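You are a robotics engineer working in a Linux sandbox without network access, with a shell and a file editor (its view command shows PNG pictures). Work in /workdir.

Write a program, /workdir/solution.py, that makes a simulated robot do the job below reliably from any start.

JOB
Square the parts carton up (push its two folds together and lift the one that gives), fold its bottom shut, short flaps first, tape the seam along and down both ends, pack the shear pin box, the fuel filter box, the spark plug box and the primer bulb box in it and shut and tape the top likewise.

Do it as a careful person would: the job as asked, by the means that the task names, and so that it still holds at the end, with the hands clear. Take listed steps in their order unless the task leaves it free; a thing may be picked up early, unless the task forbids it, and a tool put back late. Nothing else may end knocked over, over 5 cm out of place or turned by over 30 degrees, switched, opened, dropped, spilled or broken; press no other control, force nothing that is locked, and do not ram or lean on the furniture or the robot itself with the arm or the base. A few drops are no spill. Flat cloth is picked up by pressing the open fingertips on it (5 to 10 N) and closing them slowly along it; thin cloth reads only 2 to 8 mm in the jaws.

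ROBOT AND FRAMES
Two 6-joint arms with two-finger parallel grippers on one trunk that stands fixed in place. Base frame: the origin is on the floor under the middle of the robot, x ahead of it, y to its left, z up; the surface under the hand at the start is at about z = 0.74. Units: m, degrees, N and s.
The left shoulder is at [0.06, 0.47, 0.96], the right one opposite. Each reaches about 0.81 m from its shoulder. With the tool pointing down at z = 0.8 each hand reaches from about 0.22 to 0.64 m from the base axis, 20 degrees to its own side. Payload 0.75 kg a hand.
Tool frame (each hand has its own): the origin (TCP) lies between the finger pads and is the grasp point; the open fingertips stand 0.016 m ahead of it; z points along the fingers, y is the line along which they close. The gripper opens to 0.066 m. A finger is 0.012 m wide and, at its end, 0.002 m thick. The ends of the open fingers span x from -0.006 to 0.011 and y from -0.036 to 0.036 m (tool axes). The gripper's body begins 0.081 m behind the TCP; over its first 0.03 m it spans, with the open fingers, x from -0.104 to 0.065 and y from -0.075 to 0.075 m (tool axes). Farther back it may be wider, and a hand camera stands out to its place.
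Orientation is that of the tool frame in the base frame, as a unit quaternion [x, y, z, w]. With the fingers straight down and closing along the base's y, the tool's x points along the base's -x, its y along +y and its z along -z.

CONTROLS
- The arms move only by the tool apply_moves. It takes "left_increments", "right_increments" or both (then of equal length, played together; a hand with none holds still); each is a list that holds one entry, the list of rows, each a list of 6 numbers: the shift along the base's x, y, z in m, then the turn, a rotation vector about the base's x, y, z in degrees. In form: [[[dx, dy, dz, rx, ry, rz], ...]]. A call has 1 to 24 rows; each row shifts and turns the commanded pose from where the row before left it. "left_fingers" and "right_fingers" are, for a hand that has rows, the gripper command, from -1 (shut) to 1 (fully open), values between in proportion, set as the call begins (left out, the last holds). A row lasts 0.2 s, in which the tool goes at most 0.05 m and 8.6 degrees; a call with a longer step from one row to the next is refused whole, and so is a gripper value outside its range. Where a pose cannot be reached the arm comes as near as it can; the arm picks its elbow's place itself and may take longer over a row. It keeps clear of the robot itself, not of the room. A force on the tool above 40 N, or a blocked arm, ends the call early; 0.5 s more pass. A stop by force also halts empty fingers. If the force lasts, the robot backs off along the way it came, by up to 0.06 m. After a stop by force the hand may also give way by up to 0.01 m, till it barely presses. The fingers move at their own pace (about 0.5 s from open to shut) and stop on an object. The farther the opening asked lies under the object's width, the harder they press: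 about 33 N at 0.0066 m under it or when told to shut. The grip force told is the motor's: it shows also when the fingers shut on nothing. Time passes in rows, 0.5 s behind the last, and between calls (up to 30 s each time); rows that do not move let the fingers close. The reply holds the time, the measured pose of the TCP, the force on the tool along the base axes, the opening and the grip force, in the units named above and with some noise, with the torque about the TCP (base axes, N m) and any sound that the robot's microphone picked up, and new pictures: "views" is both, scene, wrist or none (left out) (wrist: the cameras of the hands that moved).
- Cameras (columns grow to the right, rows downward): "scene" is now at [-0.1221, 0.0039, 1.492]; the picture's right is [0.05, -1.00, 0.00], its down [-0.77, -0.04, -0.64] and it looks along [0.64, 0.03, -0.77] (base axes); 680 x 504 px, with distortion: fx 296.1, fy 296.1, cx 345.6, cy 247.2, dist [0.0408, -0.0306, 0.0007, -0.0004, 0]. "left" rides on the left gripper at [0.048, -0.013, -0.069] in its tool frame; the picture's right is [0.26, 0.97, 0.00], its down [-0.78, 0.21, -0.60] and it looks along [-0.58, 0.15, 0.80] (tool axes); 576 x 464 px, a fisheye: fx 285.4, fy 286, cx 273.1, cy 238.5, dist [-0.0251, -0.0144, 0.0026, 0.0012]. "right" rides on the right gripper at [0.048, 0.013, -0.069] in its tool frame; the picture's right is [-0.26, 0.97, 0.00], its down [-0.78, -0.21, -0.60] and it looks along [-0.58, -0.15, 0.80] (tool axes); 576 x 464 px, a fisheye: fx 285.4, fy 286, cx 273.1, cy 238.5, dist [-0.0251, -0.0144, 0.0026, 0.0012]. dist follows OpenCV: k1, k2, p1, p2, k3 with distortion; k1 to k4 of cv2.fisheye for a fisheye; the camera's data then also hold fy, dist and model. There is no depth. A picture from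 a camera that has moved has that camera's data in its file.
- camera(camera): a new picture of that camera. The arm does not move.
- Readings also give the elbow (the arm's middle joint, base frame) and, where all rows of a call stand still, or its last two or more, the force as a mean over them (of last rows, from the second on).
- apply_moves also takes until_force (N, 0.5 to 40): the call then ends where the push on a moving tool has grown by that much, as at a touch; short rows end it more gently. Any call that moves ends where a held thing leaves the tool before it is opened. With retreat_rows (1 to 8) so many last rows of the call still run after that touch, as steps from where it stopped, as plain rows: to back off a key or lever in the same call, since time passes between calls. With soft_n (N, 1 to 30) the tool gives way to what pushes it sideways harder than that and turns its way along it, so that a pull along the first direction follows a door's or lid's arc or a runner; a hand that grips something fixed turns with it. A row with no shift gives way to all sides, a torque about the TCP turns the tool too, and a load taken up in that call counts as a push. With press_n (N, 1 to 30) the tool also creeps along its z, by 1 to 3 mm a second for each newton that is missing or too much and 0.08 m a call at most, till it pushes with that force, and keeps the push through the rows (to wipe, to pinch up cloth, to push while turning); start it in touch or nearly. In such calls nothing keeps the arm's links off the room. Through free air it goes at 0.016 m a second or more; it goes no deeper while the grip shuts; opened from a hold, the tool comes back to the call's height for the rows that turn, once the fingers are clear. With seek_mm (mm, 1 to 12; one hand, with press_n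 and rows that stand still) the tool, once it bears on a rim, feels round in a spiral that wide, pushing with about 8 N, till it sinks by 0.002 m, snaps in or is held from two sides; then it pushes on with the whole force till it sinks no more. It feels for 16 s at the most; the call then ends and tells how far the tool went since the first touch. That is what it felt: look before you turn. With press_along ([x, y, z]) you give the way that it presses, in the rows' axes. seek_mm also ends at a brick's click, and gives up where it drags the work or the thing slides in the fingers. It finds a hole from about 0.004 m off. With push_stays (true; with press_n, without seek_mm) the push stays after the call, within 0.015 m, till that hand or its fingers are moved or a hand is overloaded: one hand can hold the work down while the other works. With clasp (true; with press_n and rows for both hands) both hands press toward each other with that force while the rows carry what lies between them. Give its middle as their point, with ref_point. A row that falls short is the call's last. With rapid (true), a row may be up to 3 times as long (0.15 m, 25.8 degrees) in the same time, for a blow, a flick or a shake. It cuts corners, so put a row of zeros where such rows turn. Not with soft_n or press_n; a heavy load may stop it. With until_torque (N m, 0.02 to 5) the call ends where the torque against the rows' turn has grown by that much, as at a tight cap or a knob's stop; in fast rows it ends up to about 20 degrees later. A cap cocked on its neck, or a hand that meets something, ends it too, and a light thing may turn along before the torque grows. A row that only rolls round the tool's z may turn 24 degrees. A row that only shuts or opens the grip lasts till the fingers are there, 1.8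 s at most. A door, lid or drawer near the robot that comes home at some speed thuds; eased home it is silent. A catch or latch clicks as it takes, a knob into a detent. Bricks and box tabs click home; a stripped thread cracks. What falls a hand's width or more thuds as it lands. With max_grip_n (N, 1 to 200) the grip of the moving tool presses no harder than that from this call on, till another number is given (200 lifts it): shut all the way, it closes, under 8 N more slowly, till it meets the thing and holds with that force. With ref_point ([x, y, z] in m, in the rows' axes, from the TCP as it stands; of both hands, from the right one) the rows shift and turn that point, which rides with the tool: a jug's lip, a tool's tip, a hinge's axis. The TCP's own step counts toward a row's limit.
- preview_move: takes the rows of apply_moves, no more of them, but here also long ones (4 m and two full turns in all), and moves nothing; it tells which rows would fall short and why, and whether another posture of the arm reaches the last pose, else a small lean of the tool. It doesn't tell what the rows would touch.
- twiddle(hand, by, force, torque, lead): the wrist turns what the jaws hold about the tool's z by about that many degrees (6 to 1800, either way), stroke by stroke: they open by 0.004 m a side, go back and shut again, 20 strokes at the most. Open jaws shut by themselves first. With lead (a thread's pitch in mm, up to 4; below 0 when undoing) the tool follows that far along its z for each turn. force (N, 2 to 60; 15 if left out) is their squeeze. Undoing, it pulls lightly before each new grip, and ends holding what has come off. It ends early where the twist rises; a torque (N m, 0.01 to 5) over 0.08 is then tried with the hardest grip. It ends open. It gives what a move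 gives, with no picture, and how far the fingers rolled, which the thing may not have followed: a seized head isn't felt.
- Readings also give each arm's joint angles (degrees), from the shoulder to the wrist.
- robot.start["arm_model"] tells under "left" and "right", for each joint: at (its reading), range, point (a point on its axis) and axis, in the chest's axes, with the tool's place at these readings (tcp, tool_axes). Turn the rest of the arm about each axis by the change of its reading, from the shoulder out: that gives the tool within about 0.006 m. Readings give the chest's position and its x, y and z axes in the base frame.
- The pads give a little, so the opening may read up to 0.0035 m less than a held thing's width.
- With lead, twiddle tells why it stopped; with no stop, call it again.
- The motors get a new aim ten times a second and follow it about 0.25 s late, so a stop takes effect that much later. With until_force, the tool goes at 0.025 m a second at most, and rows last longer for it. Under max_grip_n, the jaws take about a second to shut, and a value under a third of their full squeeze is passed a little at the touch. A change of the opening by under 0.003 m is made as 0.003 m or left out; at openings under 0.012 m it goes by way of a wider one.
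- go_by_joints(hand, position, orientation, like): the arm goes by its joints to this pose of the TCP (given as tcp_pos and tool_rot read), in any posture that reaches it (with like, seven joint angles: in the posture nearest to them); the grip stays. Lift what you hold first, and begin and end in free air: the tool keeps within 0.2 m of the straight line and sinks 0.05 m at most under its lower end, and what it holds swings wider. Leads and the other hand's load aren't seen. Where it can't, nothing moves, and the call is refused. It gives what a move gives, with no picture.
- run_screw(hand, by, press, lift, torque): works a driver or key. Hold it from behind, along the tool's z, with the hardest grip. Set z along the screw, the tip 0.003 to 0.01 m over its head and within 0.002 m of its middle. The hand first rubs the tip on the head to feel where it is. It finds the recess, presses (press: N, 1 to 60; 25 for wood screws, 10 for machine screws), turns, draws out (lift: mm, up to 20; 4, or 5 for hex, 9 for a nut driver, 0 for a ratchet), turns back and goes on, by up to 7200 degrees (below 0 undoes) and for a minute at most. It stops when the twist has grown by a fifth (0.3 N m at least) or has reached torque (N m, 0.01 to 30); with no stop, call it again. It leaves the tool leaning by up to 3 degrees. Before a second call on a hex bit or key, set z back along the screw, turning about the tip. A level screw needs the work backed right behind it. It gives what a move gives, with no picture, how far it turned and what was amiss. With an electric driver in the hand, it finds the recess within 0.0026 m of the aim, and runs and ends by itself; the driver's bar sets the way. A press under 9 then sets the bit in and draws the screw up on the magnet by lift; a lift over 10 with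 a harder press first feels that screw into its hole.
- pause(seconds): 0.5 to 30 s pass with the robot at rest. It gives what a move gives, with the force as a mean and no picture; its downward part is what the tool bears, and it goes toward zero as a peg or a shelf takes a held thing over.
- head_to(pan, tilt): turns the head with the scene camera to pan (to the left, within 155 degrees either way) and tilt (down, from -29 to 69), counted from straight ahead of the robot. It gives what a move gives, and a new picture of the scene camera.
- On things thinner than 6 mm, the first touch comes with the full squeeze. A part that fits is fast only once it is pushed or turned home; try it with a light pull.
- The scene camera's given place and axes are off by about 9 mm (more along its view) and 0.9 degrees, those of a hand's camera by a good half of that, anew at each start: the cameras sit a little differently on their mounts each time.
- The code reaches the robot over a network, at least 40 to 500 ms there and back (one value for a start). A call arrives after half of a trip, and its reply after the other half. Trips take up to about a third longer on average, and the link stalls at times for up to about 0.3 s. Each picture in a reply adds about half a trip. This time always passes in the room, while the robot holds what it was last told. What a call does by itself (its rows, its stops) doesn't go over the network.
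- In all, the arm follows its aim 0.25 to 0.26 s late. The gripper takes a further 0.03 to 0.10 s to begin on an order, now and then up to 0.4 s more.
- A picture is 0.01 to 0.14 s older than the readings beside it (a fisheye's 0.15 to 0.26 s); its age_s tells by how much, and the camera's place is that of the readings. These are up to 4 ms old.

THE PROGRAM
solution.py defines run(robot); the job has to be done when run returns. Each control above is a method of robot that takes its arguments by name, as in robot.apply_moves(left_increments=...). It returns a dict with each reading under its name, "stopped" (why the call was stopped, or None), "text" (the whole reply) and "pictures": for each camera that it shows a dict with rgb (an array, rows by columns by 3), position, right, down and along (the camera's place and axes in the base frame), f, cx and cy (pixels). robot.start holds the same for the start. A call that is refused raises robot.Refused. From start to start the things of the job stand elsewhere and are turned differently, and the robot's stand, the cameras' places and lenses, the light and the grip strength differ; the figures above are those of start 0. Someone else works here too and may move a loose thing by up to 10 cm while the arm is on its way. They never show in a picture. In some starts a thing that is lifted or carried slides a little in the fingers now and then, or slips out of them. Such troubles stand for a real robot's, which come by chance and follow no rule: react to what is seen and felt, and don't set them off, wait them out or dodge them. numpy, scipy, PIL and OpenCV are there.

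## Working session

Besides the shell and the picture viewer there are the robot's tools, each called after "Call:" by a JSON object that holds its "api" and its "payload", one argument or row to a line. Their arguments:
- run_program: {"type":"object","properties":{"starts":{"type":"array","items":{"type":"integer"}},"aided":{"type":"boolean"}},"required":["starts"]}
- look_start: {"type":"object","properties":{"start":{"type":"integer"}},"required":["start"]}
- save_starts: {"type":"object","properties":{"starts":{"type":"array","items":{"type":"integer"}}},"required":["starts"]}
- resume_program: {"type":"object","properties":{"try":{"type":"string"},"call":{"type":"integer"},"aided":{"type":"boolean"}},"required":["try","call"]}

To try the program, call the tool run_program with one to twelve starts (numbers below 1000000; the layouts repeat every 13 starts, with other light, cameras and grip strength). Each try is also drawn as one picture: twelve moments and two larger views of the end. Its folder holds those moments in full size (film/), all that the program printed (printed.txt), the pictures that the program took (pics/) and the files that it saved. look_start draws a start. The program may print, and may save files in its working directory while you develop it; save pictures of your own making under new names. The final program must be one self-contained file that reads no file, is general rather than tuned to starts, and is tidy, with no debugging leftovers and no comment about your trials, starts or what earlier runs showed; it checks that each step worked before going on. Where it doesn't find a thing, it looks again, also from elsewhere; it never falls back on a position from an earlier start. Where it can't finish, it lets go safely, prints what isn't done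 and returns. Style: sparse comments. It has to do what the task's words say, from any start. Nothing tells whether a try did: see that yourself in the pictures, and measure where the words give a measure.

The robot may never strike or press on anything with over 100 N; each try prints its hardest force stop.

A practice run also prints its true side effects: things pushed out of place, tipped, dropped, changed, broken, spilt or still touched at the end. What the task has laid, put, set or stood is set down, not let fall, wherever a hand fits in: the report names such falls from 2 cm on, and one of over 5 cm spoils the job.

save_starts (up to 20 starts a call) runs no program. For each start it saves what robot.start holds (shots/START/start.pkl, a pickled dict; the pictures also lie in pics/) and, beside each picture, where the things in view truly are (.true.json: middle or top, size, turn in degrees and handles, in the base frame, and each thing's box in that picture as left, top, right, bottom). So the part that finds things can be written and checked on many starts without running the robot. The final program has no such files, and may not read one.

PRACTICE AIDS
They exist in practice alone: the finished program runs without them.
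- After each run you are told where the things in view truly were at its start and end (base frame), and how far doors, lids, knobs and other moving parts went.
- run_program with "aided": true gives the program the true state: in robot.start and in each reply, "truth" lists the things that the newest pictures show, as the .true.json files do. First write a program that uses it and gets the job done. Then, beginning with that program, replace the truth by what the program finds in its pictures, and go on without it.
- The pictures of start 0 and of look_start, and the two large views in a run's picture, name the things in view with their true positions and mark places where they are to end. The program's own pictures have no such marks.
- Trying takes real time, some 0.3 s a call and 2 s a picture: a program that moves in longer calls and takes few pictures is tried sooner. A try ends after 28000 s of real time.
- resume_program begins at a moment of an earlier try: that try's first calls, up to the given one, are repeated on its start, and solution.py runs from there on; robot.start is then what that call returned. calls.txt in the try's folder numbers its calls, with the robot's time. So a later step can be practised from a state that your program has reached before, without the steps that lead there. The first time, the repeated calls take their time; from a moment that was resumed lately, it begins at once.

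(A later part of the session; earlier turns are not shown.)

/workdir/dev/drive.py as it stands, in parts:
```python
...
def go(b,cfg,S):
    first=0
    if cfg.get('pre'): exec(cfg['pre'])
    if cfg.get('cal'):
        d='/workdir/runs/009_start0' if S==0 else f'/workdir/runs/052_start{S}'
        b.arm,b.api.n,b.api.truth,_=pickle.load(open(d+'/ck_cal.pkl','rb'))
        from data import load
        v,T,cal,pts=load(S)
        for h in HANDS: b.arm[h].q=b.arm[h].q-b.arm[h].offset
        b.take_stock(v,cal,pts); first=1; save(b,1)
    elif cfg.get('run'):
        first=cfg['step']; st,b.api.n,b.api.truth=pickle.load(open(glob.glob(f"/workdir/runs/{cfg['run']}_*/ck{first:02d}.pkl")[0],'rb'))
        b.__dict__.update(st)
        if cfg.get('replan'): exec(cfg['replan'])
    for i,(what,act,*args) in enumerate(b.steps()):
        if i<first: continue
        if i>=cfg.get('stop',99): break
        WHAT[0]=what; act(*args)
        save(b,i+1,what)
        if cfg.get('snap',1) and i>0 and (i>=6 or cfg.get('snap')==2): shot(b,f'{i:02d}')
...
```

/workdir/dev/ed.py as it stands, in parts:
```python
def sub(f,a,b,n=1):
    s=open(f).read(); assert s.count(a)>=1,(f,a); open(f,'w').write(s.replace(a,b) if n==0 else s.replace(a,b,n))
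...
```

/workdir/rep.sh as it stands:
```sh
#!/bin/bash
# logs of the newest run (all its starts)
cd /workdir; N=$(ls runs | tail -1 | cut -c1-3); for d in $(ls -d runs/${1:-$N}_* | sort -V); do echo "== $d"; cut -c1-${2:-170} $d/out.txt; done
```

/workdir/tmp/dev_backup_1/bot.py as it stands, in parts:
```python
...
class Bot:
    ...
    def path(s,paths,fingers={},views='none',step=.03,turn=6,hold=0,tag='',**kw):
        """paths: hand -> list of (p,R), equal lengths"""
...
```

```bash
cd /workdir; cat dev/plan.py; cat dev/job.py
```

```text
from copy import copy
from work import *

# ---------------------------------------------------------------- planning


class Rehearsal(Motions):
    """Goes through motions without the robot, noting where they pass and how they strain the arms."""

    def __init__(self, scene):
        self.scene, self.arm, self.held = copy(scene), {h: Arm(h) for h in HANDS}, {h: GUN[:0] for h in HANDS}
        self.scene.boxes = dict(scene.boxes)
        self.passed, self.strain, self.put_back = [], {}, {}
        for h in HANDS:
            self.arm[h].q = HOME[False]

    def note(self, what, strain):
        self.strain[what] = max(self.strain.get(what, 0), strain)

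    def cost(self):
        return sum(s * s for s in self.strain.values())

    def low(self, height):
        balls = np.concatenate(self.passed)
        return balls[balls[:, 2] - balls[:, 3] < self.scene.z + height]

    def passes(self, balls):
        self.passed.append(balls)
        self.note('leaflet', short_of(.025, gaps(self.scene.leaflet, balls).min()))
        for block in self.scene.loose():
            self.note('things', short_of(.006, gaps(block, balls).min()) / 2)
        self.note('platform', short_of(.02, gaps(PLATFORM, balls).min()))

    def carton_is(self, **changes):
        super().carton_is(**changes)
        carton = self.scene.carton
        panels = carton.panels()
        points = np.concatenate([panels, (panels + np.roll(panels, 1, 1)) / 2]).reshape(-1, 3)
        self.passes(np.c_[points, np.zeros(len(points))])
        self.note('edge', short_of(.03, self.scene.inland(carton.c) - .065))

    def play(self, tracks, *_, **__):
        for h, track in tracks.items():
            arm, q = self.arm[h], np.array(track)[:, :6]
            bodies = np.array([self.body(h, stop) for stop in q])
            self.passes(bodies.reshape(-1, 4))
            self.note('table', short_of(.006, gaps(self.scene.table, bodies[:, -len(GRIPPER) - 4:]).min()))
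            self.note('limits', short_of(8, min(map(margin, q))))
            self.note('stretch', short_of(24, q[:, 2].min() - BEND))
            self.note('wrist', max(np.abs(np.diff(q[:, 3], prepend=arm.q[3])).max() - 40, 0) / 20)
            if arm.load[0]:
                torque = max(weight_torques(h, s)[1] + arm.load[0] * norm((forward(h, s)[0] - shoulder(h))[:2]) for s in q)
                self.note('load', max(torque - 10.3, 0))
            arm.q = q[-1]

    def travel(self, poses, **_):
        for h, to in poses.items():
            self.arm[h].q = self.angles(h, to)
        self.play({h: [self.arm[h].q] for h in poses})

    def anchor(self, hand, q):
        self.arm[hand].q = q

    def trace(self, paths, *_):
        return super().trace(paths, .05, 15)

    def pose(self, hand):
        return self.goal(hand)

    def width(self, hand):
        return 0

    def expect(self, *_):
        pass

    def settle(self, *_, **__):
        pass


def rehearse(scene, act, *args):
    trial = Rehearsal(scene)
    try:
        act(trial, *args)
    except Failed:
        trial.note('reach', 30)
    return trial


def best(scene, act, options, least=100):
    """Of (price, arguments) the arguments that are cheapest, counting the strain of acting on them."""
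    chosen = None
    for price, args in sorted(options, key=lambda option: option[0]):
        if price >= least:
            break
        cost = price + rehearse(scene, act, *args).cost()
        if cost < least:
            least, chosen = cost, args
    return chosen


def places(x, y, yaw, *spans, price=0, more=()):
    """Places round a preferred one, priced by their distance from it."""
    shifts = np.array(list(product(*(range(-n, n + 1) for n in spans))))
    return [(price + .012 * k @ k, (*vec(x, y, yaw) + k * (.015, .02, 8), *more)) for k in shifts]


def setting_up(trial, x, y, yaw, upright):
    trial.carton_is(stance='lying', alpha=0, x=x, y=y, yaw=yaw)
    trial.square()
    trial.stand(*upright[:2])


def folding(trial, x, y, yaw, seal):
    trial.carton_is(stance='standing', alpha=38, x=x, y=y, yaw=yaw)
    trial.shear(x, y, yaw)
    trial.fold_short()
    trial.turn_by_flap(*seal)


def sealing(trial, x, y, yaw, flipped):
    for stance in ('sitting', 'standing'):
        trial.carton_is(stance=stance, alpha=90, x=x, y=y, yaw=yaw)
        if stance == 'sitting':
            trial.clasp(x, y, yaw)
            trial.fold_short()
        trial.fold_long()
        trial.flip_wrist('right', flipped)
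        trial.holds_gun()
        trial.tape()
        trial.holds_nothing('right')
        trial.flip_wrist('right', False)


def lifting(trial, gun, flipped):
    trial.scene.gun, trial.scene.handled = gun, None
    trial.take_gun(flipped)


def dragging(trial, gun, to, tilt):
    trial.scene.gun = gun
    trial.drag_gun(to, tilt)


def drags(gun, to):
    return [(tilt / 200, (gun, to, tilt)) for tilt in range(0, 66, 5)]


def shifting(trial, hand, name, box, R, to):
    trial.put_box(hand, name, trial.take_box(hand, name, box, R), to, .05)


# where each box goes: along the seam, away from the hand that packs it, height of its bottom, and the tool's tilt
SLOTS = {'shear pin box': (-.026, .028, .008, 10), 'fuel filter box': (.022, -.024, .008, 0),
         'spark plug box': (.015, -.018, .044, 0), 'primer bulb box': (-.027, -.037, .008, 0)}


def slot(carton, hand, name, half):
    """The box as it lies in the carton, and the tool's orientation for setting it there."""
    along, away, bottom, tilt = SLOTS[name]
    a, m = carton.R[:, 0], -SIDE[hand] * carton.R[:, 1]
    box = Block(vec(carton.x, carton.y, carton.table + bottom + half[2]) + along * a + away * m, rot(Z, heading(m)), half)
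    lean = -np.sign(along) * np.clip((abs(along) - .016) / .0014, 0, 9)
    return box, rot(carton.R[:, 1], lean) @ aim(heading(m), tilt)


def packing(trial, x, y, yaw, packer):
    trial.carton_is(stance='sitting', alpha=90, x=x, y=y, yaw=yaw)
    trial.splay()
    for name, hand in packer.items():
        p, R = trial.grasp(*slot(trial.scene.carton, hand, name, vec(*BOXES[name][1]) / 2))
        trial.travel({hand: (p + .1 * Z, R)})
        trial.move(hand, p)


class Plan:
    """Where on the table each part of the job is done, and where the gun and the boxes wait meanwhile."""

    def __init__(self, scene):
        self.bare = copy(scene)
        self.bare.boxes, self.bare.gun, flat = {}, None, scene.carton
        *self.seal, self.flipped = self.choose(sealing, places(.413, -.118, 0, 3, 4, 1, more=[False])
                                               + places(.42, -.06, -16, 3, 5, 3, price=.4, more=[True]))
        self.fold = self.choose(folding, places(.39, 0, -90, 3, 6, 2, more=[self.seal]))[:3]
        self.flat = self.choose(setting_up, [(-.4, (flat.x, flat.y, flat.yaw, self.fold))]
                                + places(.405, -.03, -90, 5, 6, 4, more=[self.fold]))[:3]
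        rows = ('shear pin box', 'primer bulb box'), ('fuel filter box', 'spark plug box')
        nearer = [HANDS[int(sum(scene.boxes[name].c[1] for name in row) < 0)] for row in rows]
        for hands in (nearer, ['left'] * 2, ['right'] * 2):
            self.packer = {name: hand for row, hand in zip(rows, hands) for name in row}
            self.pack = self.choose(packing, places(.385, 0, 0, 3, 6, 3, more=[self.packer]))[:3]
            self.sweep(scene)
            trial = copy(scene)
            trial.boxes = {}
            for name in BOXES:
                spots = self.spots(trial, name, scene.boxes[name].c)
                if len(spots):
                    trial.boxes[name] = Block(spots[0], np.eye(3), scene.boxes[name].half)
            if len(trial.boxes) == len(BOXES):
                return
        raise Failed('there is no room to lay the boxes aside')

    def choose(self, act, options):
        chosen = best(self.bare, act, options)
        if not chosen:
            raise Failed(f'no place on the table does for the {act.__name__}')
        return chosen

    def sweep(self, scene):
        flat, gun, trial = scene.carton, scene.gun, Rehearsal(self.bare)
        for t in np.linspace(0, 1, 13):
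            trial.carton_is(x=flat.x + t * (self.flat[0] - flat.x), y=flat.y + t * (self.flat[1] - flat.y),
                            yaw=flat.yaw + t * wrap(self.flat[2] - flat.yaw))
        setting_up(trial, *self.flat, self.fold)
        folding(trial, *self.fold, self.seal)
        trial.clasp(*self.pack, flip=True)
        trial.splay()
        trial.clasp(*self.seal)
        sealing(trial, *self.seal, self.flipped)
        low, options = trial.low(.08), []
        for dx, dy, twist in product(np.arange(-.3, .1, .02), np.arange(-.2, .11, .02), (0, -20, 20)):
            self.bare.gun = rest = replace(gun, c=gun.c + vec(dx, dy, 0), R=rot(Z, twist) @ gun.R)
            if scene.inland(rest.c + np.array([ROLL, GRIP + .04 * X]) @ rest.R.T).min() > .025:
                crowded = short_of(.015, min(gaps(part, low).min() for part in self.bare.loose()))
                moved = 3 * np.hypot(dx, dy) + abs(twist) / 100
                options.append((moved + .2 * (moved > .01) + 2 * crowded ** 2, (rest, self.flipped)))
        self.bare.gun = None
        self.rest = self.choose(lifting, options)[0]
        if not self.rest.near(gun, .01, 5):
            dragging(trial, *self.choose(dragging, drags(gun, self.rest)))
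        lifting(trial, self.rest, self.flipped)
        self.swept, self.strain = trial.low(.046), trial.strain
        self.open_carton = Carton('sitting', scene.z, *self.pack, left=-50, right=-50)

    def spots(self, scene, name, near):
        """Where a box may wait, the near and roomy places first."""
        points = scene.level(.015)[::4, ::4].reshape(-1, 3)
        points = points[norm(points - shoulder(self.packer[name])) < .65]
        room = self.parking(scene, name, points)
        return points[room > 0][np.argsort((norm(points - near) - 10 * np.minimum(room, .025))[room > 0])]

    def parking(self, scene, name, points):
        """How much room a box has at each point, to wait there till it is packed; under zero is too little."""
        away = norm((points - shoulder(self.packer[name]))[:, :2])
        room = [(norm(points[:, None, :2] - self.swept[:, :2]) - self.swept[:, 3]).min(1) - .055,
                scene.inland(points) - .04, points[:, 0] - .28, .575 - away, away - .24,
                self.open_carton.bounds().distance(points) - .11, scene.leaflet.distance(points) - .12]
        room += [block.distance(points) - .07 for block in scene.loose(name)]
        return np.min(room, 0)

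    def shift(self, scene, name):
        """How to move a box to a place to wait, or with the other hand to where its packer reaches it."""
        box, packer = scene.boxes[name], self.packer[name]
        grips = [(tilt / 200 + abs(lean) / 25, b, rot(b.R[:, 0], lean) @ aim(b.yaw, tilt))
                 for b in (box, box.turned(180)) for tilt in range(0, 61, 15) for lean in (0, -15, 15)]
        points = scene.level(.015)[::6, ::6].reshape(-1, 3)
        free = np.min([block.distance(points) for block in (scene.leaflet, scene.carton.bounds(), *scene.loose())], 0) > .05
        points = points[free & (scene.inland(points) > .04)]
        between = points[np.argsort(np.max([norm(points - shoulder(h)) for h in HANDS], 0))[:6]]
        for hand, spots in ((packer, self.spots(scene, name, box.c)[:20:4]), (HANDS[packer == 'left'], between)):
            costs = [price + rehearse(scene, Motions.take_box, hand, name, b, R).cost() for price, b, R in grips]
            ways = [(costs[i] + .05 * k + abs(twist) / 100,
                     (hand, name, *grips[i][1:], Block(vec(*p[:2], box.c[2]), rot(Z, heading(p - shoulder(hand)) + twist), box.half)))
                    for i in np.argsort(costs)[:5] for k, p in enumerate(spots) for twist in (0, -40, 40)]
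            chosen = best(scene, shifting, ways, 3)
            if chosen:
                return chosen
        raise Failed(f'the {name} is out of reach')
from plan import *

# ---------------------------------------------------------------- the job


class Job(Motions):
    """The steps in their order, each looked at before and after, and tried again where it has not worked."""
    plan = gun_place = last_seen = None

    def steps(self):
        return [('finding the things', self.get_ready),
                *((f'laying the {name} aside', self.park, name) for name in BOXES),
                ('laying the tape gun ready', lambda: self.bring_gun(self.plan.rest)),
                ('drawing the flat carton up', self.line_up),
                ('squaring the carton', self.open_up),
                ('standing the carton up', self.stand_up),
                ('making the carton stay square', self.true_up),
                ('folding the short bottom flaps', self.shut_short),
                ('turning the carton for taping', self.turn_round),
                ('shutting and taping the bottom', self.seal),
                ('turning the carton over', lambda: self.carry(self.plan.pack)),
                ('spreading the top flaps', self.spread),
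                *((f'packing the {name}', self.pack, name) for name in BOXES),
                ('moving the carton for taping', lambda: self.carry(self.plan.seal)),
                ('folding the short top flaps', self.shut_short),
                ('shutting and taping the top', self.seal),
                ('putting the tape gun back', lambda: self.bring_gun(self.gun_place)),
                ('taking the hands away', self.go_home, *HANDS)]

    def persist(self, act, done, tries=3, hands=HANDS):
        for _ in range(tries):
            trouble = 'it does not come out right'
            try:
                act()
            except Failed as failure:
                trouble = str(failure)
                self.withdraw(*hands)
            if done():
                return
            print('not yet:', trouble)
        raise Failed(trouble)

    def ensure(self, done, act, tries=3):
        if not done():
            self.persist(act, done, tries)

    def rise(self, h):
        """Straight up out of whatever the hand is in; then the controller's aim is taken up anew."""
        arm = self.arm[h]
        for _ in range(3):
            p, R = self.goal(h)
            up = p + np.clip(self.scene.z + .3 + .1 * (h == 'right' and self.scene.handled == 'tape gun') - p[2], .02, .2) * Z
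            try:
                if margin(inverse(h, up, R, arm.q)) > 0:
                    self.move(h, up)
                else:
                    self.play(self.between({h: arm.q}, {h: arm.q - vec(0, 18, 0, 0, 0, 0)}))
                return self.anchor(h, arm.q)
            except Failed:
                pass

    def withdraw(self, *hands):
        """After a mishap: get clear, and put back what is still held."""
        self.call('pause', seconds=1.5)
        for h in hands[::-1]:
            put_back = self.put_back.get(h)
            if put_back and self.width(h) > .012:
                try:
                    put_back()
                    continue
                except Failed:
                    pass
            self.holds_nothing(h)
            if self.reply[h + '_gripper_force'] > 2:
                self.let_go(h, to=opening(self.width(h) + .012))
            self.rise(h)
            self.flip_wrist(h, False)
        self.scene.handled = None

    def pick_box(self, hand, name, box, R):
        inhand = self.take_box(hand, name, box, R)

        def put_back():
            self.rise(hand)
            self.lay_box(hand, name, inhand, self.scene.boxes[name])

        self.put_back[hand] = put_back
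        return inhand

    def lay_box(self, hand, name, inhand, to):
        p, R = self.holding(inhand, to)
        self.travel({hand: (p + HOVER * Z, R)}, hold=0)
        self.put_box(hand, name, self.see_held(hand, name, inhand), to, .05)

    def search(self, find, what, near, views=None, hands=HANDS):
        """Look for a thing where it is expected, then from other sides, then all over the table."""
        found = find(views) if views else None
        places = [(near, 50), (near, 70)] + [(vec(x, y, self.scene.z), 50) for x in (.38, .58) for y in (-.35, 0, .35)]
        for target, dip in places:
            if found:
                return found
            views = self.watch(target, hands, dip)
            found = find(views) if views else None
        self.expect(found, f'the {what} is not found')
        return found

    def see_box(self, name, views=None):
        was = self.scene.boxes.get(name)
        near = was.c if was else vec(.45, 0, self.scene.z)
        self.scene.boxes[name] = self.search(lambda views: self.scene.find_box(name, views), name, near, views, self.facing(near))
        return self.scene.boxes[name]

    def see_held(self, hand, name, inhand):
        view, = self.look(hand)
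        p, R = view.tool
        seen = self.scene.find_held(name, view, Block(p + R @ inhand.c, R @ inhand.R, inhand.half))
        print(name[:5], seen and (((seen.c - p) @ R - inhand.c) * 1e3).round(), seen and turn_of(R.T @ seen.R @ inhand.R.T)[1].round())
        return inhand

    def facing(self, point):
        return [h for h in HANDS if SIDE[h] * point[1] > -.15]

    def see_gun(self, views=None):
        near = self.scene.gun or self.plan and self.plan.rest
        self.scene.gun = self.search(self.scene.find_gun, 'tape gun', near.c if near else vec(.45, -.35, self.scene.z),
                                     views, ['right'])
        return self.scene.gun

    def gun_is_there(self):
        gun = self.scene.gun
        seen = self.scene.fit_gun(self.scene.sights(self.look('right'), gun.c + gun.R @ GRIP, .2, 'gun'), (*gun.c[:2], gun.yaw))
        return seen and seen.near(gun, .008, 4)

    def see_carton(self, *free, hands=HANDS):
        """The carton as it should be now, or else as it was when last seen."""
        def find(views):
            carton, share = self.scene.fit_carton(views, self.scene.carton, *free)
            for guess in (carton, self.last_seen):
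                if share < .93:
                    carton, share = max((carton, share), self.scene.fit_carton(views, guess, *free), key=lambda f: f[1])
            self.views = views
            return carton if share > .88 else None

        self.scene.carton = self.last_seen = self.search(find, 'carton', self.scene.carton.c, None, hands)
        return self.scene.carton

    def carton_at(self, place, *free, within=.015, angle=6):
        carton = self.see_carton(*free)
        return norm(carton.c[:2] - place[:2]) < within and abs(wrap(carton.yaw - place[2])) < angle

    def is_taped(self):
        carton = self.see_carton('left', 'right')
        if min(carton.left, carton.right) < 70:
            return False
        self.carton_is(left=90, right=90)
        a, lid, views, tabs = carton.R[:, 0], carton.top + .004 * Z, self.views, []
        for out in (a, -a):
            views = views + self.face(lid + LONG * out - .03 * Z, out)
            tabs.append(.008 + .002 * np.argmin(np.r_[self.scene.tape_on(views, lid + LONG * out - .008 * Z, -Z, out, .06), False]))
        seam = self.scene.tape_on(views, lid - .095 * a, a, Z, .19).mean()
        print('tape', round(seam, 2), np.round(tabs, 3))
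        self.views = views
        return seam > .9 and min(tabs) > .025

    def get_ready(self):
        views = survey(self)
        self.take_stock(views, *calibrate(views))

    def take_stock(self, views, calibration, points):
        for h, (offset, mount) in zip(HANDS, calibration):
            arm = self.arm[h]
            arm.offset, arm.mount, arm.q = offset, mount, arm.q + offset
        scene = self.scene = Scene(views, points)
        scene.carton = self.search(scene.find_flat, 'flat carton', vec(.4, 0, scene.z), views)
        scene.z, self.last_seen = scene.carton.table, scene.carton
        self.gun_place = self.see_gun(views)
        for name in BOXES:
            self.see_box(name, views)
        self.plan = Plan(scene)

    def box_below(self, hand, name):
        was, seen = self.scene.boxes[name], self.scene.find_box(name, self.look(hand))
        self.expect(seen, f'the {name} has been moved')
        self.scene.boxes[name] = seen.turned(180 * (seen.R[:, 0] @ was.R[:, 0] < 0))
        return self.scene.boxes[name]

    def packing_grip(self, name, carton):
        hand, box = self.plan.packer[name], self.scene.boxes[name]
        to, R = slot(carton, hand, name, box.half)
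        return best(self.scene, Motions.take_box, [(0, (hand, name, b, b.R @ to.R.T @ R)) for b in (box, box.turned(180))], .5)

    def park(self, name):
        """Lay a box where it is out of the way and can be taken as it is to lie in the carton."""
        def parked():
            box = self.see_box(name)
            return self.plan.parking(self.scene, name, box.c[None])[0] > -.006 and self.packing_grip(name, self.plan.open_carton)

        def shift():
            hand, _, box, R, to = self.plan.shift(self.scene, name)
            self.lay_box(hand, name, self.pick_box(hand, name, box, R), to)

        self.ensure(parked, shift, 5)

    def bring_gun(self, to):
        def drag():
            chosen = best(self.scene, dragging, drags(self.scene.gun, to))
            self.expect(chosen, 'the tape gun is out of reach')
            self.drag_gun(*chosen[1:])

        self.ensure(lambda: self.see_gun().near(to, .018, 8), drag)

    def line_up(self):
        x, y, yaw = self.plan.flat

        def stroke():
            flat = self.scene.carton
            twist = np.clip(wrap(yaw - flat.yaw), -60, 60)
            ways = [(0, (HANDS, x, y, flat.yaw + twist)), (1, (HANDS, x, y, flat.yaw))]
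            ways += [(2, ([h], (x + flat.x) / 2, (y + flat.y) / 2, flat.yaw)) for h in HANDS]
            chosen = best(self.scene, Motions.slide, ways)
            self.expect(chosen, 'the flat carton is out of reach')
            self.slide(*chosen)

        self.ensure(lambda: self.carton_at(self.plan.flat), stroke, 8)

    def open_up(self):
        self.persist(self.square, lambda: self.see_carton('alpha').alpha > 35)

    def stand_up(self):
        self.persist(lambda: self.stand(*self.plan.fold[:2]), lambda: self.see_carton('alpha').stance == 'standing')

    def true_up(self):
        self.persist(lambda: self.shear(*self.plan.fold), lambda: self.see_carton('alpha').alpha > 82)

    def shut_short(self):
        self.persist(self.fold_short, lambda: self.see_carton('short', 'left', 'right').short > 60)

    def turn_round(self):
        self.persist(lambda: self.turn_by_flap(*self.plan.seal), lambda: self.carton_at(self.plan.seal, 'left', 'right'))

    def seal(self):
        def lay_down():
            self.rise('right')
            self.lay_gun(self.plan.rest)

        def take_gun():
            self.see_gun()
            self.take_gun(self.plan.flipped)
            self.put_back['right'] = lay_down

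        def shut_and_tape():
            self.fold_long()
            self.see_carton(hands=['right'])
            self.persist(take_gun, lambda: len(self.held['right']), hands=['right'])
            slid = self.tape()
            print(' '.join(line[7:] for line in self.heard), round(slid * 1e3))
            self.lay_gun(self.plan.rest)
            self.leave_lid()

        self.persist(shut_and_tape, self.is_taped)

    def carry(self, place):
        self.persist(lambda: self.clasp(*place, flip=self.scene.carton.stance == 'standing'),
                     lambda: self.carton_at(place, 'left', 'right') and self.scene.carton.stance == 'sitting')

    def spread(self):
        self.persist(self.splay, lambda: max(self.see_carton('left', 'right').left, self.scene.carton.right) < -25)

    def pack(self, name):
        hand = self.plan.packer[name]

        def put_in():
            carton = self.scene.carton
            self.see_box(name)
            if not self.packing_grip(name, carton):
                self.park(name)
            inhand = self.pick_box(*self.packing_grip(name, carton))
            to = slot(carton, hand, name, inhand.half)[0]
            p, R = self.holding(inhand, to)
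            self.shift(hand, .04 * Z, hold=0)
            self.travel({hand: (p + .17 * Z, rot(R[:, 1], -20) @ R)})
            self.put_box(hand, name, self.see_held(hand, name, inhand), to, .1)

        def is_in():
            carton = self.see_carton('left', 'right')
            return carton.bounds().distance(self.scene.boxes[name].c) < 0

        self.persist(put_in, is_in)
        del self.scene.boxes[name]
```

```bash
cd /workdir; cat dev/dbg.py; cat dev/ed.py; cat solution.py; cat dev/unfold.py; python3 - <<'E'
import sys; sys.path.insert(0,'dev')
from ed import sub
sub('dev/drive.py','''glob.glob(f"/workdir/runs/{cfg['run']}_*/ck{first:02d}.pkl")[0]''','''f"/workdir/runs/{cfg['run']}_start{S}/ck{first:02d}.pkl"''')
E
ls runs | tail -20; cat runs/062_start*/ck.txt
```

```text
import builtins,pickle,json,os,time
from core import *
import core
np.set_printoptions(precision=4, suppress=True, linewidth=170)
def log(*a):
    with open('out.txt','a') as f: builtins.print(*a,file=f)
STRICT=[1]
class Spy:
    def __init__(s,robot):
        s.robot=robot; s.start=robot.start; s.n=0; s.truth={}; s.fresh={}; s.note(robot.start)
    def note(s,r):
        if r.get('truth'):
            s.fresh={t['name'].replace('parts carton','').strip() or 'carton':t for t in r['truth']}; s.truth.update(s.fresh)
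    def __getattr__(s,name):
        def f(**k):
            r=getattr(s.robot,name)(**k); s.n+=1; s.note(r)
            ex=[l for l in r['text'].split('\n') if not l.startswith(('t:','left_','right_','chest','head','left joints','right joints','pictures','stops so far'))]
            ex=[l for l in ex if not l.startswith('heard: rip') or 'snap' in l]
            if name!='camera' and (r['stopped'] or ex): log(f'  !! call {s.n}',(' | '.join(ex) or r['stopped']).replace('out of reach, approached as far as the arm can','OOR').replace('(the readings are from after the stop); the commanded pose is now the measured one','')[:150])
            if r['stopped'] and STRICT and 'until_force' not in k: raise SystemExit('stopped')
            return r
        return f
def show(b,tag='',hands=HANDS):
    o=f"[{b.api.n}] {tag} t={b.reply['t']}"
    for h in hands:
        p,R=b.pose(h); c,Rc=b.goal(h)
        o+=f"\n   {h[0]} p={p.round(3)} e={((p-c)*1e3).round(1)} er={turn_of(R@Rc.T).round(1)} F={np.round(b.reply[h+'_force']).astype(int)} w={b.width(h)} q={b.joints(h).round().astype(int)}"
    log(o)
def snap(b,tag='',cams=('scene',)):
    from PIL import Image
    T={}
    for c in cams:
        r=b.api.camera(camera=c); T.update(b.api.fresh)
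        Image.fromarray(r['pictures'][c]['rgb']).save(f's{b.api.n:04d}_{tag}_{c}.png')
    short=lambda n:''.join(w[0] for w in n.split())
    log(f'   [{b.api.n}] {tag}',' '.join(f"{short(n)}={t['now']:.0f}" for n,t in sorted(T.items()) if 'now' in t and round(t['now'])!=0),*[f"| {n} {t.get('centre',t.get('top'))} y{t.get('yaw')} t{t.get('tilt','')}" for n,t in T.items() if n in SHOWN])
    return T
def checkpoint(b,name,state=None):
    b.call('pause',seconds=.5)
    pickle.dump((b.arm,b.api.n,b.api.truth,state),open(f'ck_{name}.pkl','wb')); log(f'CHECKPOINT {name} call {b.api.n}')
def restore(robot,run,name):
    import glob
    b=Robot(Spy(robot)); b.arm,b.api.n,b.api.truth,state=pickle.load(open(glob.glob(f'/workdir/runs/{run}*/ck_{name}.pkl')[0],'rb'))
    return b,state
def jgo(b,h,p,R,**k):
    q=inverse(h,p,R); assert margin(q)>0,(h,p,q); b.swing({h:q},**k)
def brief(b,tag,hands=HANDS):
    log(f"[{b.api.n}] {tag} "+' | '.join(f"{h[0]} {(b.pose(h)[0]*1e3).round().astype(int)} e{((b.pose(h)[0]-b.goal(h)[0])*1e3).round().astype(int)} F{np.round(b.reply[h+'_force']).astype(int)} w{b.width(h)*1e3:.0f}" for h in hands))
SHOWN=['inside']
def gunpose(T,r,hd,phi):
    d=rot(Z,hd)[:,0]; u=cosd(phi)*d+sind(phi)*Z; w=np.cross(Z,d); G=np.column_stack([u,np.cross(w,u),w])
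    return r+G@T[0],G@T[1]
OFF=vec(.0055,-.005,.0045); TABLE=.7445
def ctruth(b,tag='c',cams=('scene',)):
    """centre, long axis a, tube axis n (toward bottom), alpha; from the newest truth"""
    T=snap(b,tag,cams); g=lambda n,k='centre': np.array(T[n][k])
    n=np.array(next(T[w+' wall']['axis'] for w in('left','back','right') if w+' wall' in T)); n=unit(n)
    al=next((T[w+' wall']['now'] if w!='back' else 180-T[w+' wall']['now']) for w in('left','back','right') if w+' wall' in T)
    P={}
    for w,off in(('left',.044),('right',.044),('back',.048),('front',.048)):
        for e,s in(('bottom',1),('top',-1)):
            if f'{w} {e} flap' in T: P[w]=g(f'{w} {e} flap','pivot')-s*off*n
        if w+' wall' in T: P[w]=g(w+' wall')
    if 'left' in P and 'right' in P: c=(P['left']+P['right'])/2; a=unit(P['right']-P['left'])
    else:
        c=(P['front']+P['back'])/2; a=unit(P['right']-c) if 'right' in P else unit(c-P['left'])
    log('      carton',(c*1e3).round().astype(int),'a',a.round(2),'n',n.round(2),'al',al)
    return c+OFF,a,n,al
def sub(f,a,b,n=1):
    s=open(f).read(); assert s.count(a)>=1,(f,a); open(f,'w').write(s.replace(a,b) if n==0 else s.replace(a,b,n))
def cut(f,a,b,new):
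    s=open(f).read(); i=s.index(a); j=s.index(b,i+1) if b else len(s); open(f,'w').write(s[:i]+new+s[j:])
import sys; sys.path.insert(0,'/workdir/dev')
from drive import run
from dbg import *
from see import *
def unfold(views,c,px=.001):
    """lid and end walls, unfolded; best view per face"""
    a,m,_=c.R.T; top=c.top+.003*Z; w=np.arange(-.085,.085,px); out=[]
    for n,origin,d,L in ((-a,top-.104*a-.11*Z,Z,.11),(Z,top-.104*a,a,.208),(a,top+.104*a,-Z,.11)):
        P=origin+np.arange(0,L,px)[None,:,None]*d-w[:,None,None]*m; mid=P.mean((0,1))
        v=max(views,key=lambda v:unit(v.p-mid)@n*(unit(mid-v.p)@v.R[:,2]>.6))
        out.append(cv2.remap(v.rgb,v.project(P).astype(np.float32),None,cv2.INTER_LINEAR)); out[-1][:,0]=(0,255,0)
    return np.hstack(out)
def walls(b):
    c=b.see_carton(); a,m,_=c.R.T; views=[]
    views=b.watch(c.c)+b.face(c.top-.104*a-.03*Z,-a)+b.face(c.top+.104*a-.03*Z,a)
    pickle.dump((views,c),open(f'walls{b.api.n}.pkl','wb'))
    from PIL import Image
    Image.fromarray(np.vstack([cv2.resize(unfold(views,c),(1284,510))[100:410],cv2.resize(np.hstack([v.rgb for v in views[1:]]),(1284,345))])).save(f'walls{b.api.n}.png')
052_start3
052_start4
052_start5
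052_start6
052_start7
052_start8
052_start9
053_start0
054_start0
055_start0
056_start0
057_start0
058_start0
059_start0
060_start0
061_start0
062_start0
062_start1
062_start2
063_start0
1:46 2:71 3:111 4:135 5:160 6:178 7:194 8:218 9:235 10:264 11:278 12:294 1:46 2:71 3:95 4:116 5:144 6:148 7:153 8:177 9:194 10:223 11:237 12:253 13:339 14:355 1:46 2:50 3:81 4:121 5:125 6:129 7:155 8:179 9:196 10:211 11:225 12:241 
```

Call:
{"api": "resume_program", "payload": {
  "try": "062_start0",
  "call": 264,
  "aided": true
}}

```text
start 0: the program ran to its end; ended at 1097 s after 271 calls; force stops 0; side effects: none; picture: runs/064_start0/film.png
truly, at the start (base frame, m): shear pin box middle [0.334, -0.263, 0.752], turned -90.0 degrees; parts carton inside top [0.304, 0.028, 0.813], turned -89.0 degrees; fuel filter box middle [0.548, 0.179, 0.758], turned 134.0 degrees; spark plug box middle [0.325, 0.206, 0.753], turned 172.0 degrees; primer bulb box middle [0.612, -0.16, 0.756], turned -104.0 degrees; parts carton back wall middle [0.348, -0.111, 0.751], turned to 178.0 degrees (shut 90.0, open 0.0); parts carton back bottom flap middle [0.264, -0.112, 0.751], turned to 0.0 degrees (shut 90.0, open 0.0); parts carton back top flap middle [0.431, -0.11, 0.751], turned to 0.0 degrees (shut 90.0, open 0.0); parts carton left wall middle [0.346, 0.059, 0.748], turned to 2.0 degrees (shut 90.0, open 0.0); parts carton left bottom flap middle [0.266, 0.058, 0.748], turned to 0.0 degrees (shut 90.0, open 0.0); parts carton front bottom flap middle [0.262, 0.028, 0.742], turned to 0.0 degrees (shut 90.0, open 0.0); parts carton front top flap middle [0.43, 0.03, 0.742], turned to 0.0 degrees (shut 90.0, open 0.0); parts carton left top flap middle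 [0.426, 0.06, 0.748], turned to 0.0 degrees (shut 90.0, open 0.0); red tape gun middle [0.445, -0.406, 0.769], turned 10.0 degrees
truly, at the end (base frame, m): parts carton middle [0.394, -0.061, 0.859], turned 179.0 degrees; shear pin box middle [0.304, -0.314, 0.752], turned -147.0 degrees; parts carton inside top [0.393, -0.133, 0.901], turned 179.0 degrees; fuel filter box middle [0.552, 0.255, 0.758], turned 157.0 degrees; spark plug box middle [0.314, 0.316, 0.753], turned -31.0 degrees; primer bulb box middle [0.389, -0.626, 0.756], turned 155.0 degrees; parts carton right bottom flap middle [0.33, -0.131, 0.903], turned to 90.0 degrees (shut 90.0, open 0.0); parts carton right wall middle [0.294, -0.132, 0.859], turned to 92.3 degrees (shut 90.0, open 0.0); parts carton front bottom flap middle [0.394, -0.097, 0.907], turned to 90.3 degrees (shut 90.0, open 0.0); parts carton back bottom flap middle [0.399, -0.169, 0.907], turned to 90.3 degrees (shut 90.0, open 0.0); parts carton right top flap middle [0.295, -0.132, 0.779], turned to 0.9 degrees (shut 90.0, open 0.0); parts carton back wall middle [0.398, -0.205, 0.859], turned to 87.7 degrees (shut 90.0, open 0.0); parts carton left bottom flap middle [0.462, -0.135, 0.903], turned to 91.2 degrees (shut 90.0, open 0.0); parts carton front top flap middle [0.394, -0.063, 0.775], turned to 2.0 degrees (shut 90.0, open 0.0); parts carton left wall middle [0.498, -0.134, 0.859], turned to 92.3 degrees (shut 90.0, open 0.0)
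truly, parts that move: parts carton back wall turns from 90 (shut) to 0 (open) degrees: 178 at the start, 87.4 to 178 on the way, 87.7 at the end; parts carton back bottom flap turns from 90 (shut) to 0 (open) degrees: 0 at the start, -1.4 to 90.4 on the way, 90.3 at the end; parts carton back top flap turns from 90 (shut) to 0 (open) degrees: 0 at the start, -0.8 to 0.8 on the way, -0.8 at the end; parts carton left wall turns from 90 (shut) to 0 (open) degrees: 2 at the start, 2 to 92.6 on the way, 92.3 at the end; parts carton left bottom flap turns from 90 (shut) to 0 (open) degrees: 0 at the start, 0 to 163.6 on the way, 91.2 at the end; parts carton front bottom flap turns from 90 (shut) to 0 (open) degrees: 0 at the start, 0 to 90.4 on the way, 90.3 at the end; parts carton front top flap turns from 90 (shut) to 0 (open) degrees: 0 at the start, 0 to 5 on the way, 2 at the end; parts carton left top flap turns from 90 (shut) to 0 (open) degrees: 0 at the start, -1.4 to 0 on the way, -1.2 at the end
```

```bash
cd /workdir; ./rep.sh 064; ls runs/064_start0
```

```text
== runs/064_start0
   [283] fit sta (390,-3,-90.2) a96 s58 l5 r0 d(2,-3,0.5) q0.95 | a88 s86/86 l0/-0
   > not yet: it does not come out right
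   [298] fit sta (389,-4,-89.5) a96 s68 l5 r1 d(-1,-1,0.6) q0.95 | a88 s91/90 l0/-0
   [312] fit sta (413,-139,-0.8) a96 s68 l1 r0 d(15,-1,-0.8) q0.94 | a87 s91/90 l0/-0
   [328] fit sta (403,-137,-0.7) a96 s68 l90 r90 d(-10,2,0.1) q0.96 | a92 s91/91 l87/90
   [354] s-86 m3 z6 p-91 | s-81 m0 z7 p-92 w21.6 rip, rip, rip
   [357] s-130 m4 z-15 p-149 | s-128 m0 z-15 p-150 w21.6 rip
   [358] s-118 m2 z-12 p-150 | s-122 m-0 z-15 p-150 w21.6 
   [359] s-117 m3 z-13 p-150 | s-118 m-0 z-15 p-150 w21.6 
   [360] s-116 m2 z-43 p-149 | s-117 m0 z-42 p-150 w21.6 rip
   [361] s-115 m3 z-72 p-149 | s-117 m0 z-70 p-150 w21.6 
  !! call 362 heard: snap
   [362] s-120 m10 z-62 p-121 | s-117 m0 z-70 p-120 w22.4 snap
   [364] s-144 m3 z33 p-115 | s-142 m0 z33 p-115 w22.4 
   > rip rip rip, rip rip, rip, rip rip rip snap -7
   [377] fit sta (402,-140,-4.5) a96 s68 l90 r94 d(-1,-3,-3.8) q0.96 | a92 s91/91 l90/90
   > tape 1.0 [0.008 0.068]
   > not yet: it does not come out right
   > not yet: the tape gun has been moved
   [434] s-84 m0 z7 p-91 | s-80 m0 z8 p-92 w21.6 rip, rip, rip
   [437] s-129 m0 z-16 p-149 | s-127 m0 z-14 p-150 w21.6 rip
   [438] s-116 m-2 z-13 p-151 | s-121 m0 z-14 p-150 w21.6 
   [439] s-114 m-0 z-15 p-150 | s-116 m0 z-14 p-150 w21.6 rip
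   [440] s-113 m-1 z-43 p-149 | s-114 m0 z-41 p-150 w21.8 rip
   [441] s-112 m-2 z-70 p-149 | s-114 m0 z-69 p-150 w21.8 
  !! call 442 heard: snap
   [442] s-114 m9 z-60 p-121 | s-114 m0 z-69 p-120 w22.6 snap
   [444] s-138 m-0 z32 p-115 | s-139 m0 z34 p-115 w22.6 
   > rip rip rip, rip rip, rip, rip rip rip rip snap -6
   > tape 1.0 [0.008 0.068]
   > not yet: it does not come out right
   [504] s-84 m1 z6 p-91 | s-79 m-0 z7 p-92 w21.6 rip, rip, rip
   [507] s-129 m-2 z-21 p-149 | s-127 m-0 z-15 p-150 w21.6 rip
   [508] s-116 m-3 z-15 p-151 | s-121 m0 z-15 p-150 w21.6 
   [509] s-114 m-3 z-16 p-150 | s-116 m-0 z-15 p-150 w21.6 
   [510] s-112 m-3 z-45 p-150 | s-114 m0 z-42 p-150 w21.8 rip
   [511] s-112 m-4 z-73 p-149 | s-114 m-0 z-70 p-150 w21.8 
   [512] s-115 m5 z-62 p-121 | s-114 m0 z-70 p-120 w22.4 
   [514] s-139 m-2 z30 p-115 | s-139 m0 z33 p-115 w22.4 
   > rip rip, rip rip, rip, rip rip rip -7
  !! call 515 heard: snap
   > tape 1.0 [0.012 0.068]
   > not yet: it does not come out right
FAILED shutting and taping the bottom | it does not come out right | persist:41 < seal:260 < go:55 < run:34
[535] at l [ 312  330 1063] e[0 0 2] F[-2  2 -1] w66 | r [ 236 -119  961] e[ 0 -3  1] F[ 0 -3 -2] w66
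calls.txt
ck.txt
ck11.pkl
ck12.pkl
film
film.png
fit0268.pkl
fit0283.pkl
fit0298.pkl
fit0312.pkl
fit0328.pkl
fit0377.pkl
fit0398.pkl
fit0457.pkl
fit0477.pkl
fit0527.pkl
out.txt
pics
printed.txt
s0535_fail_scene.png
solution.py
walls384.pkl
walls384.png
walls464.pkl
walls464.png
walls534.pkl
walls534.png
```

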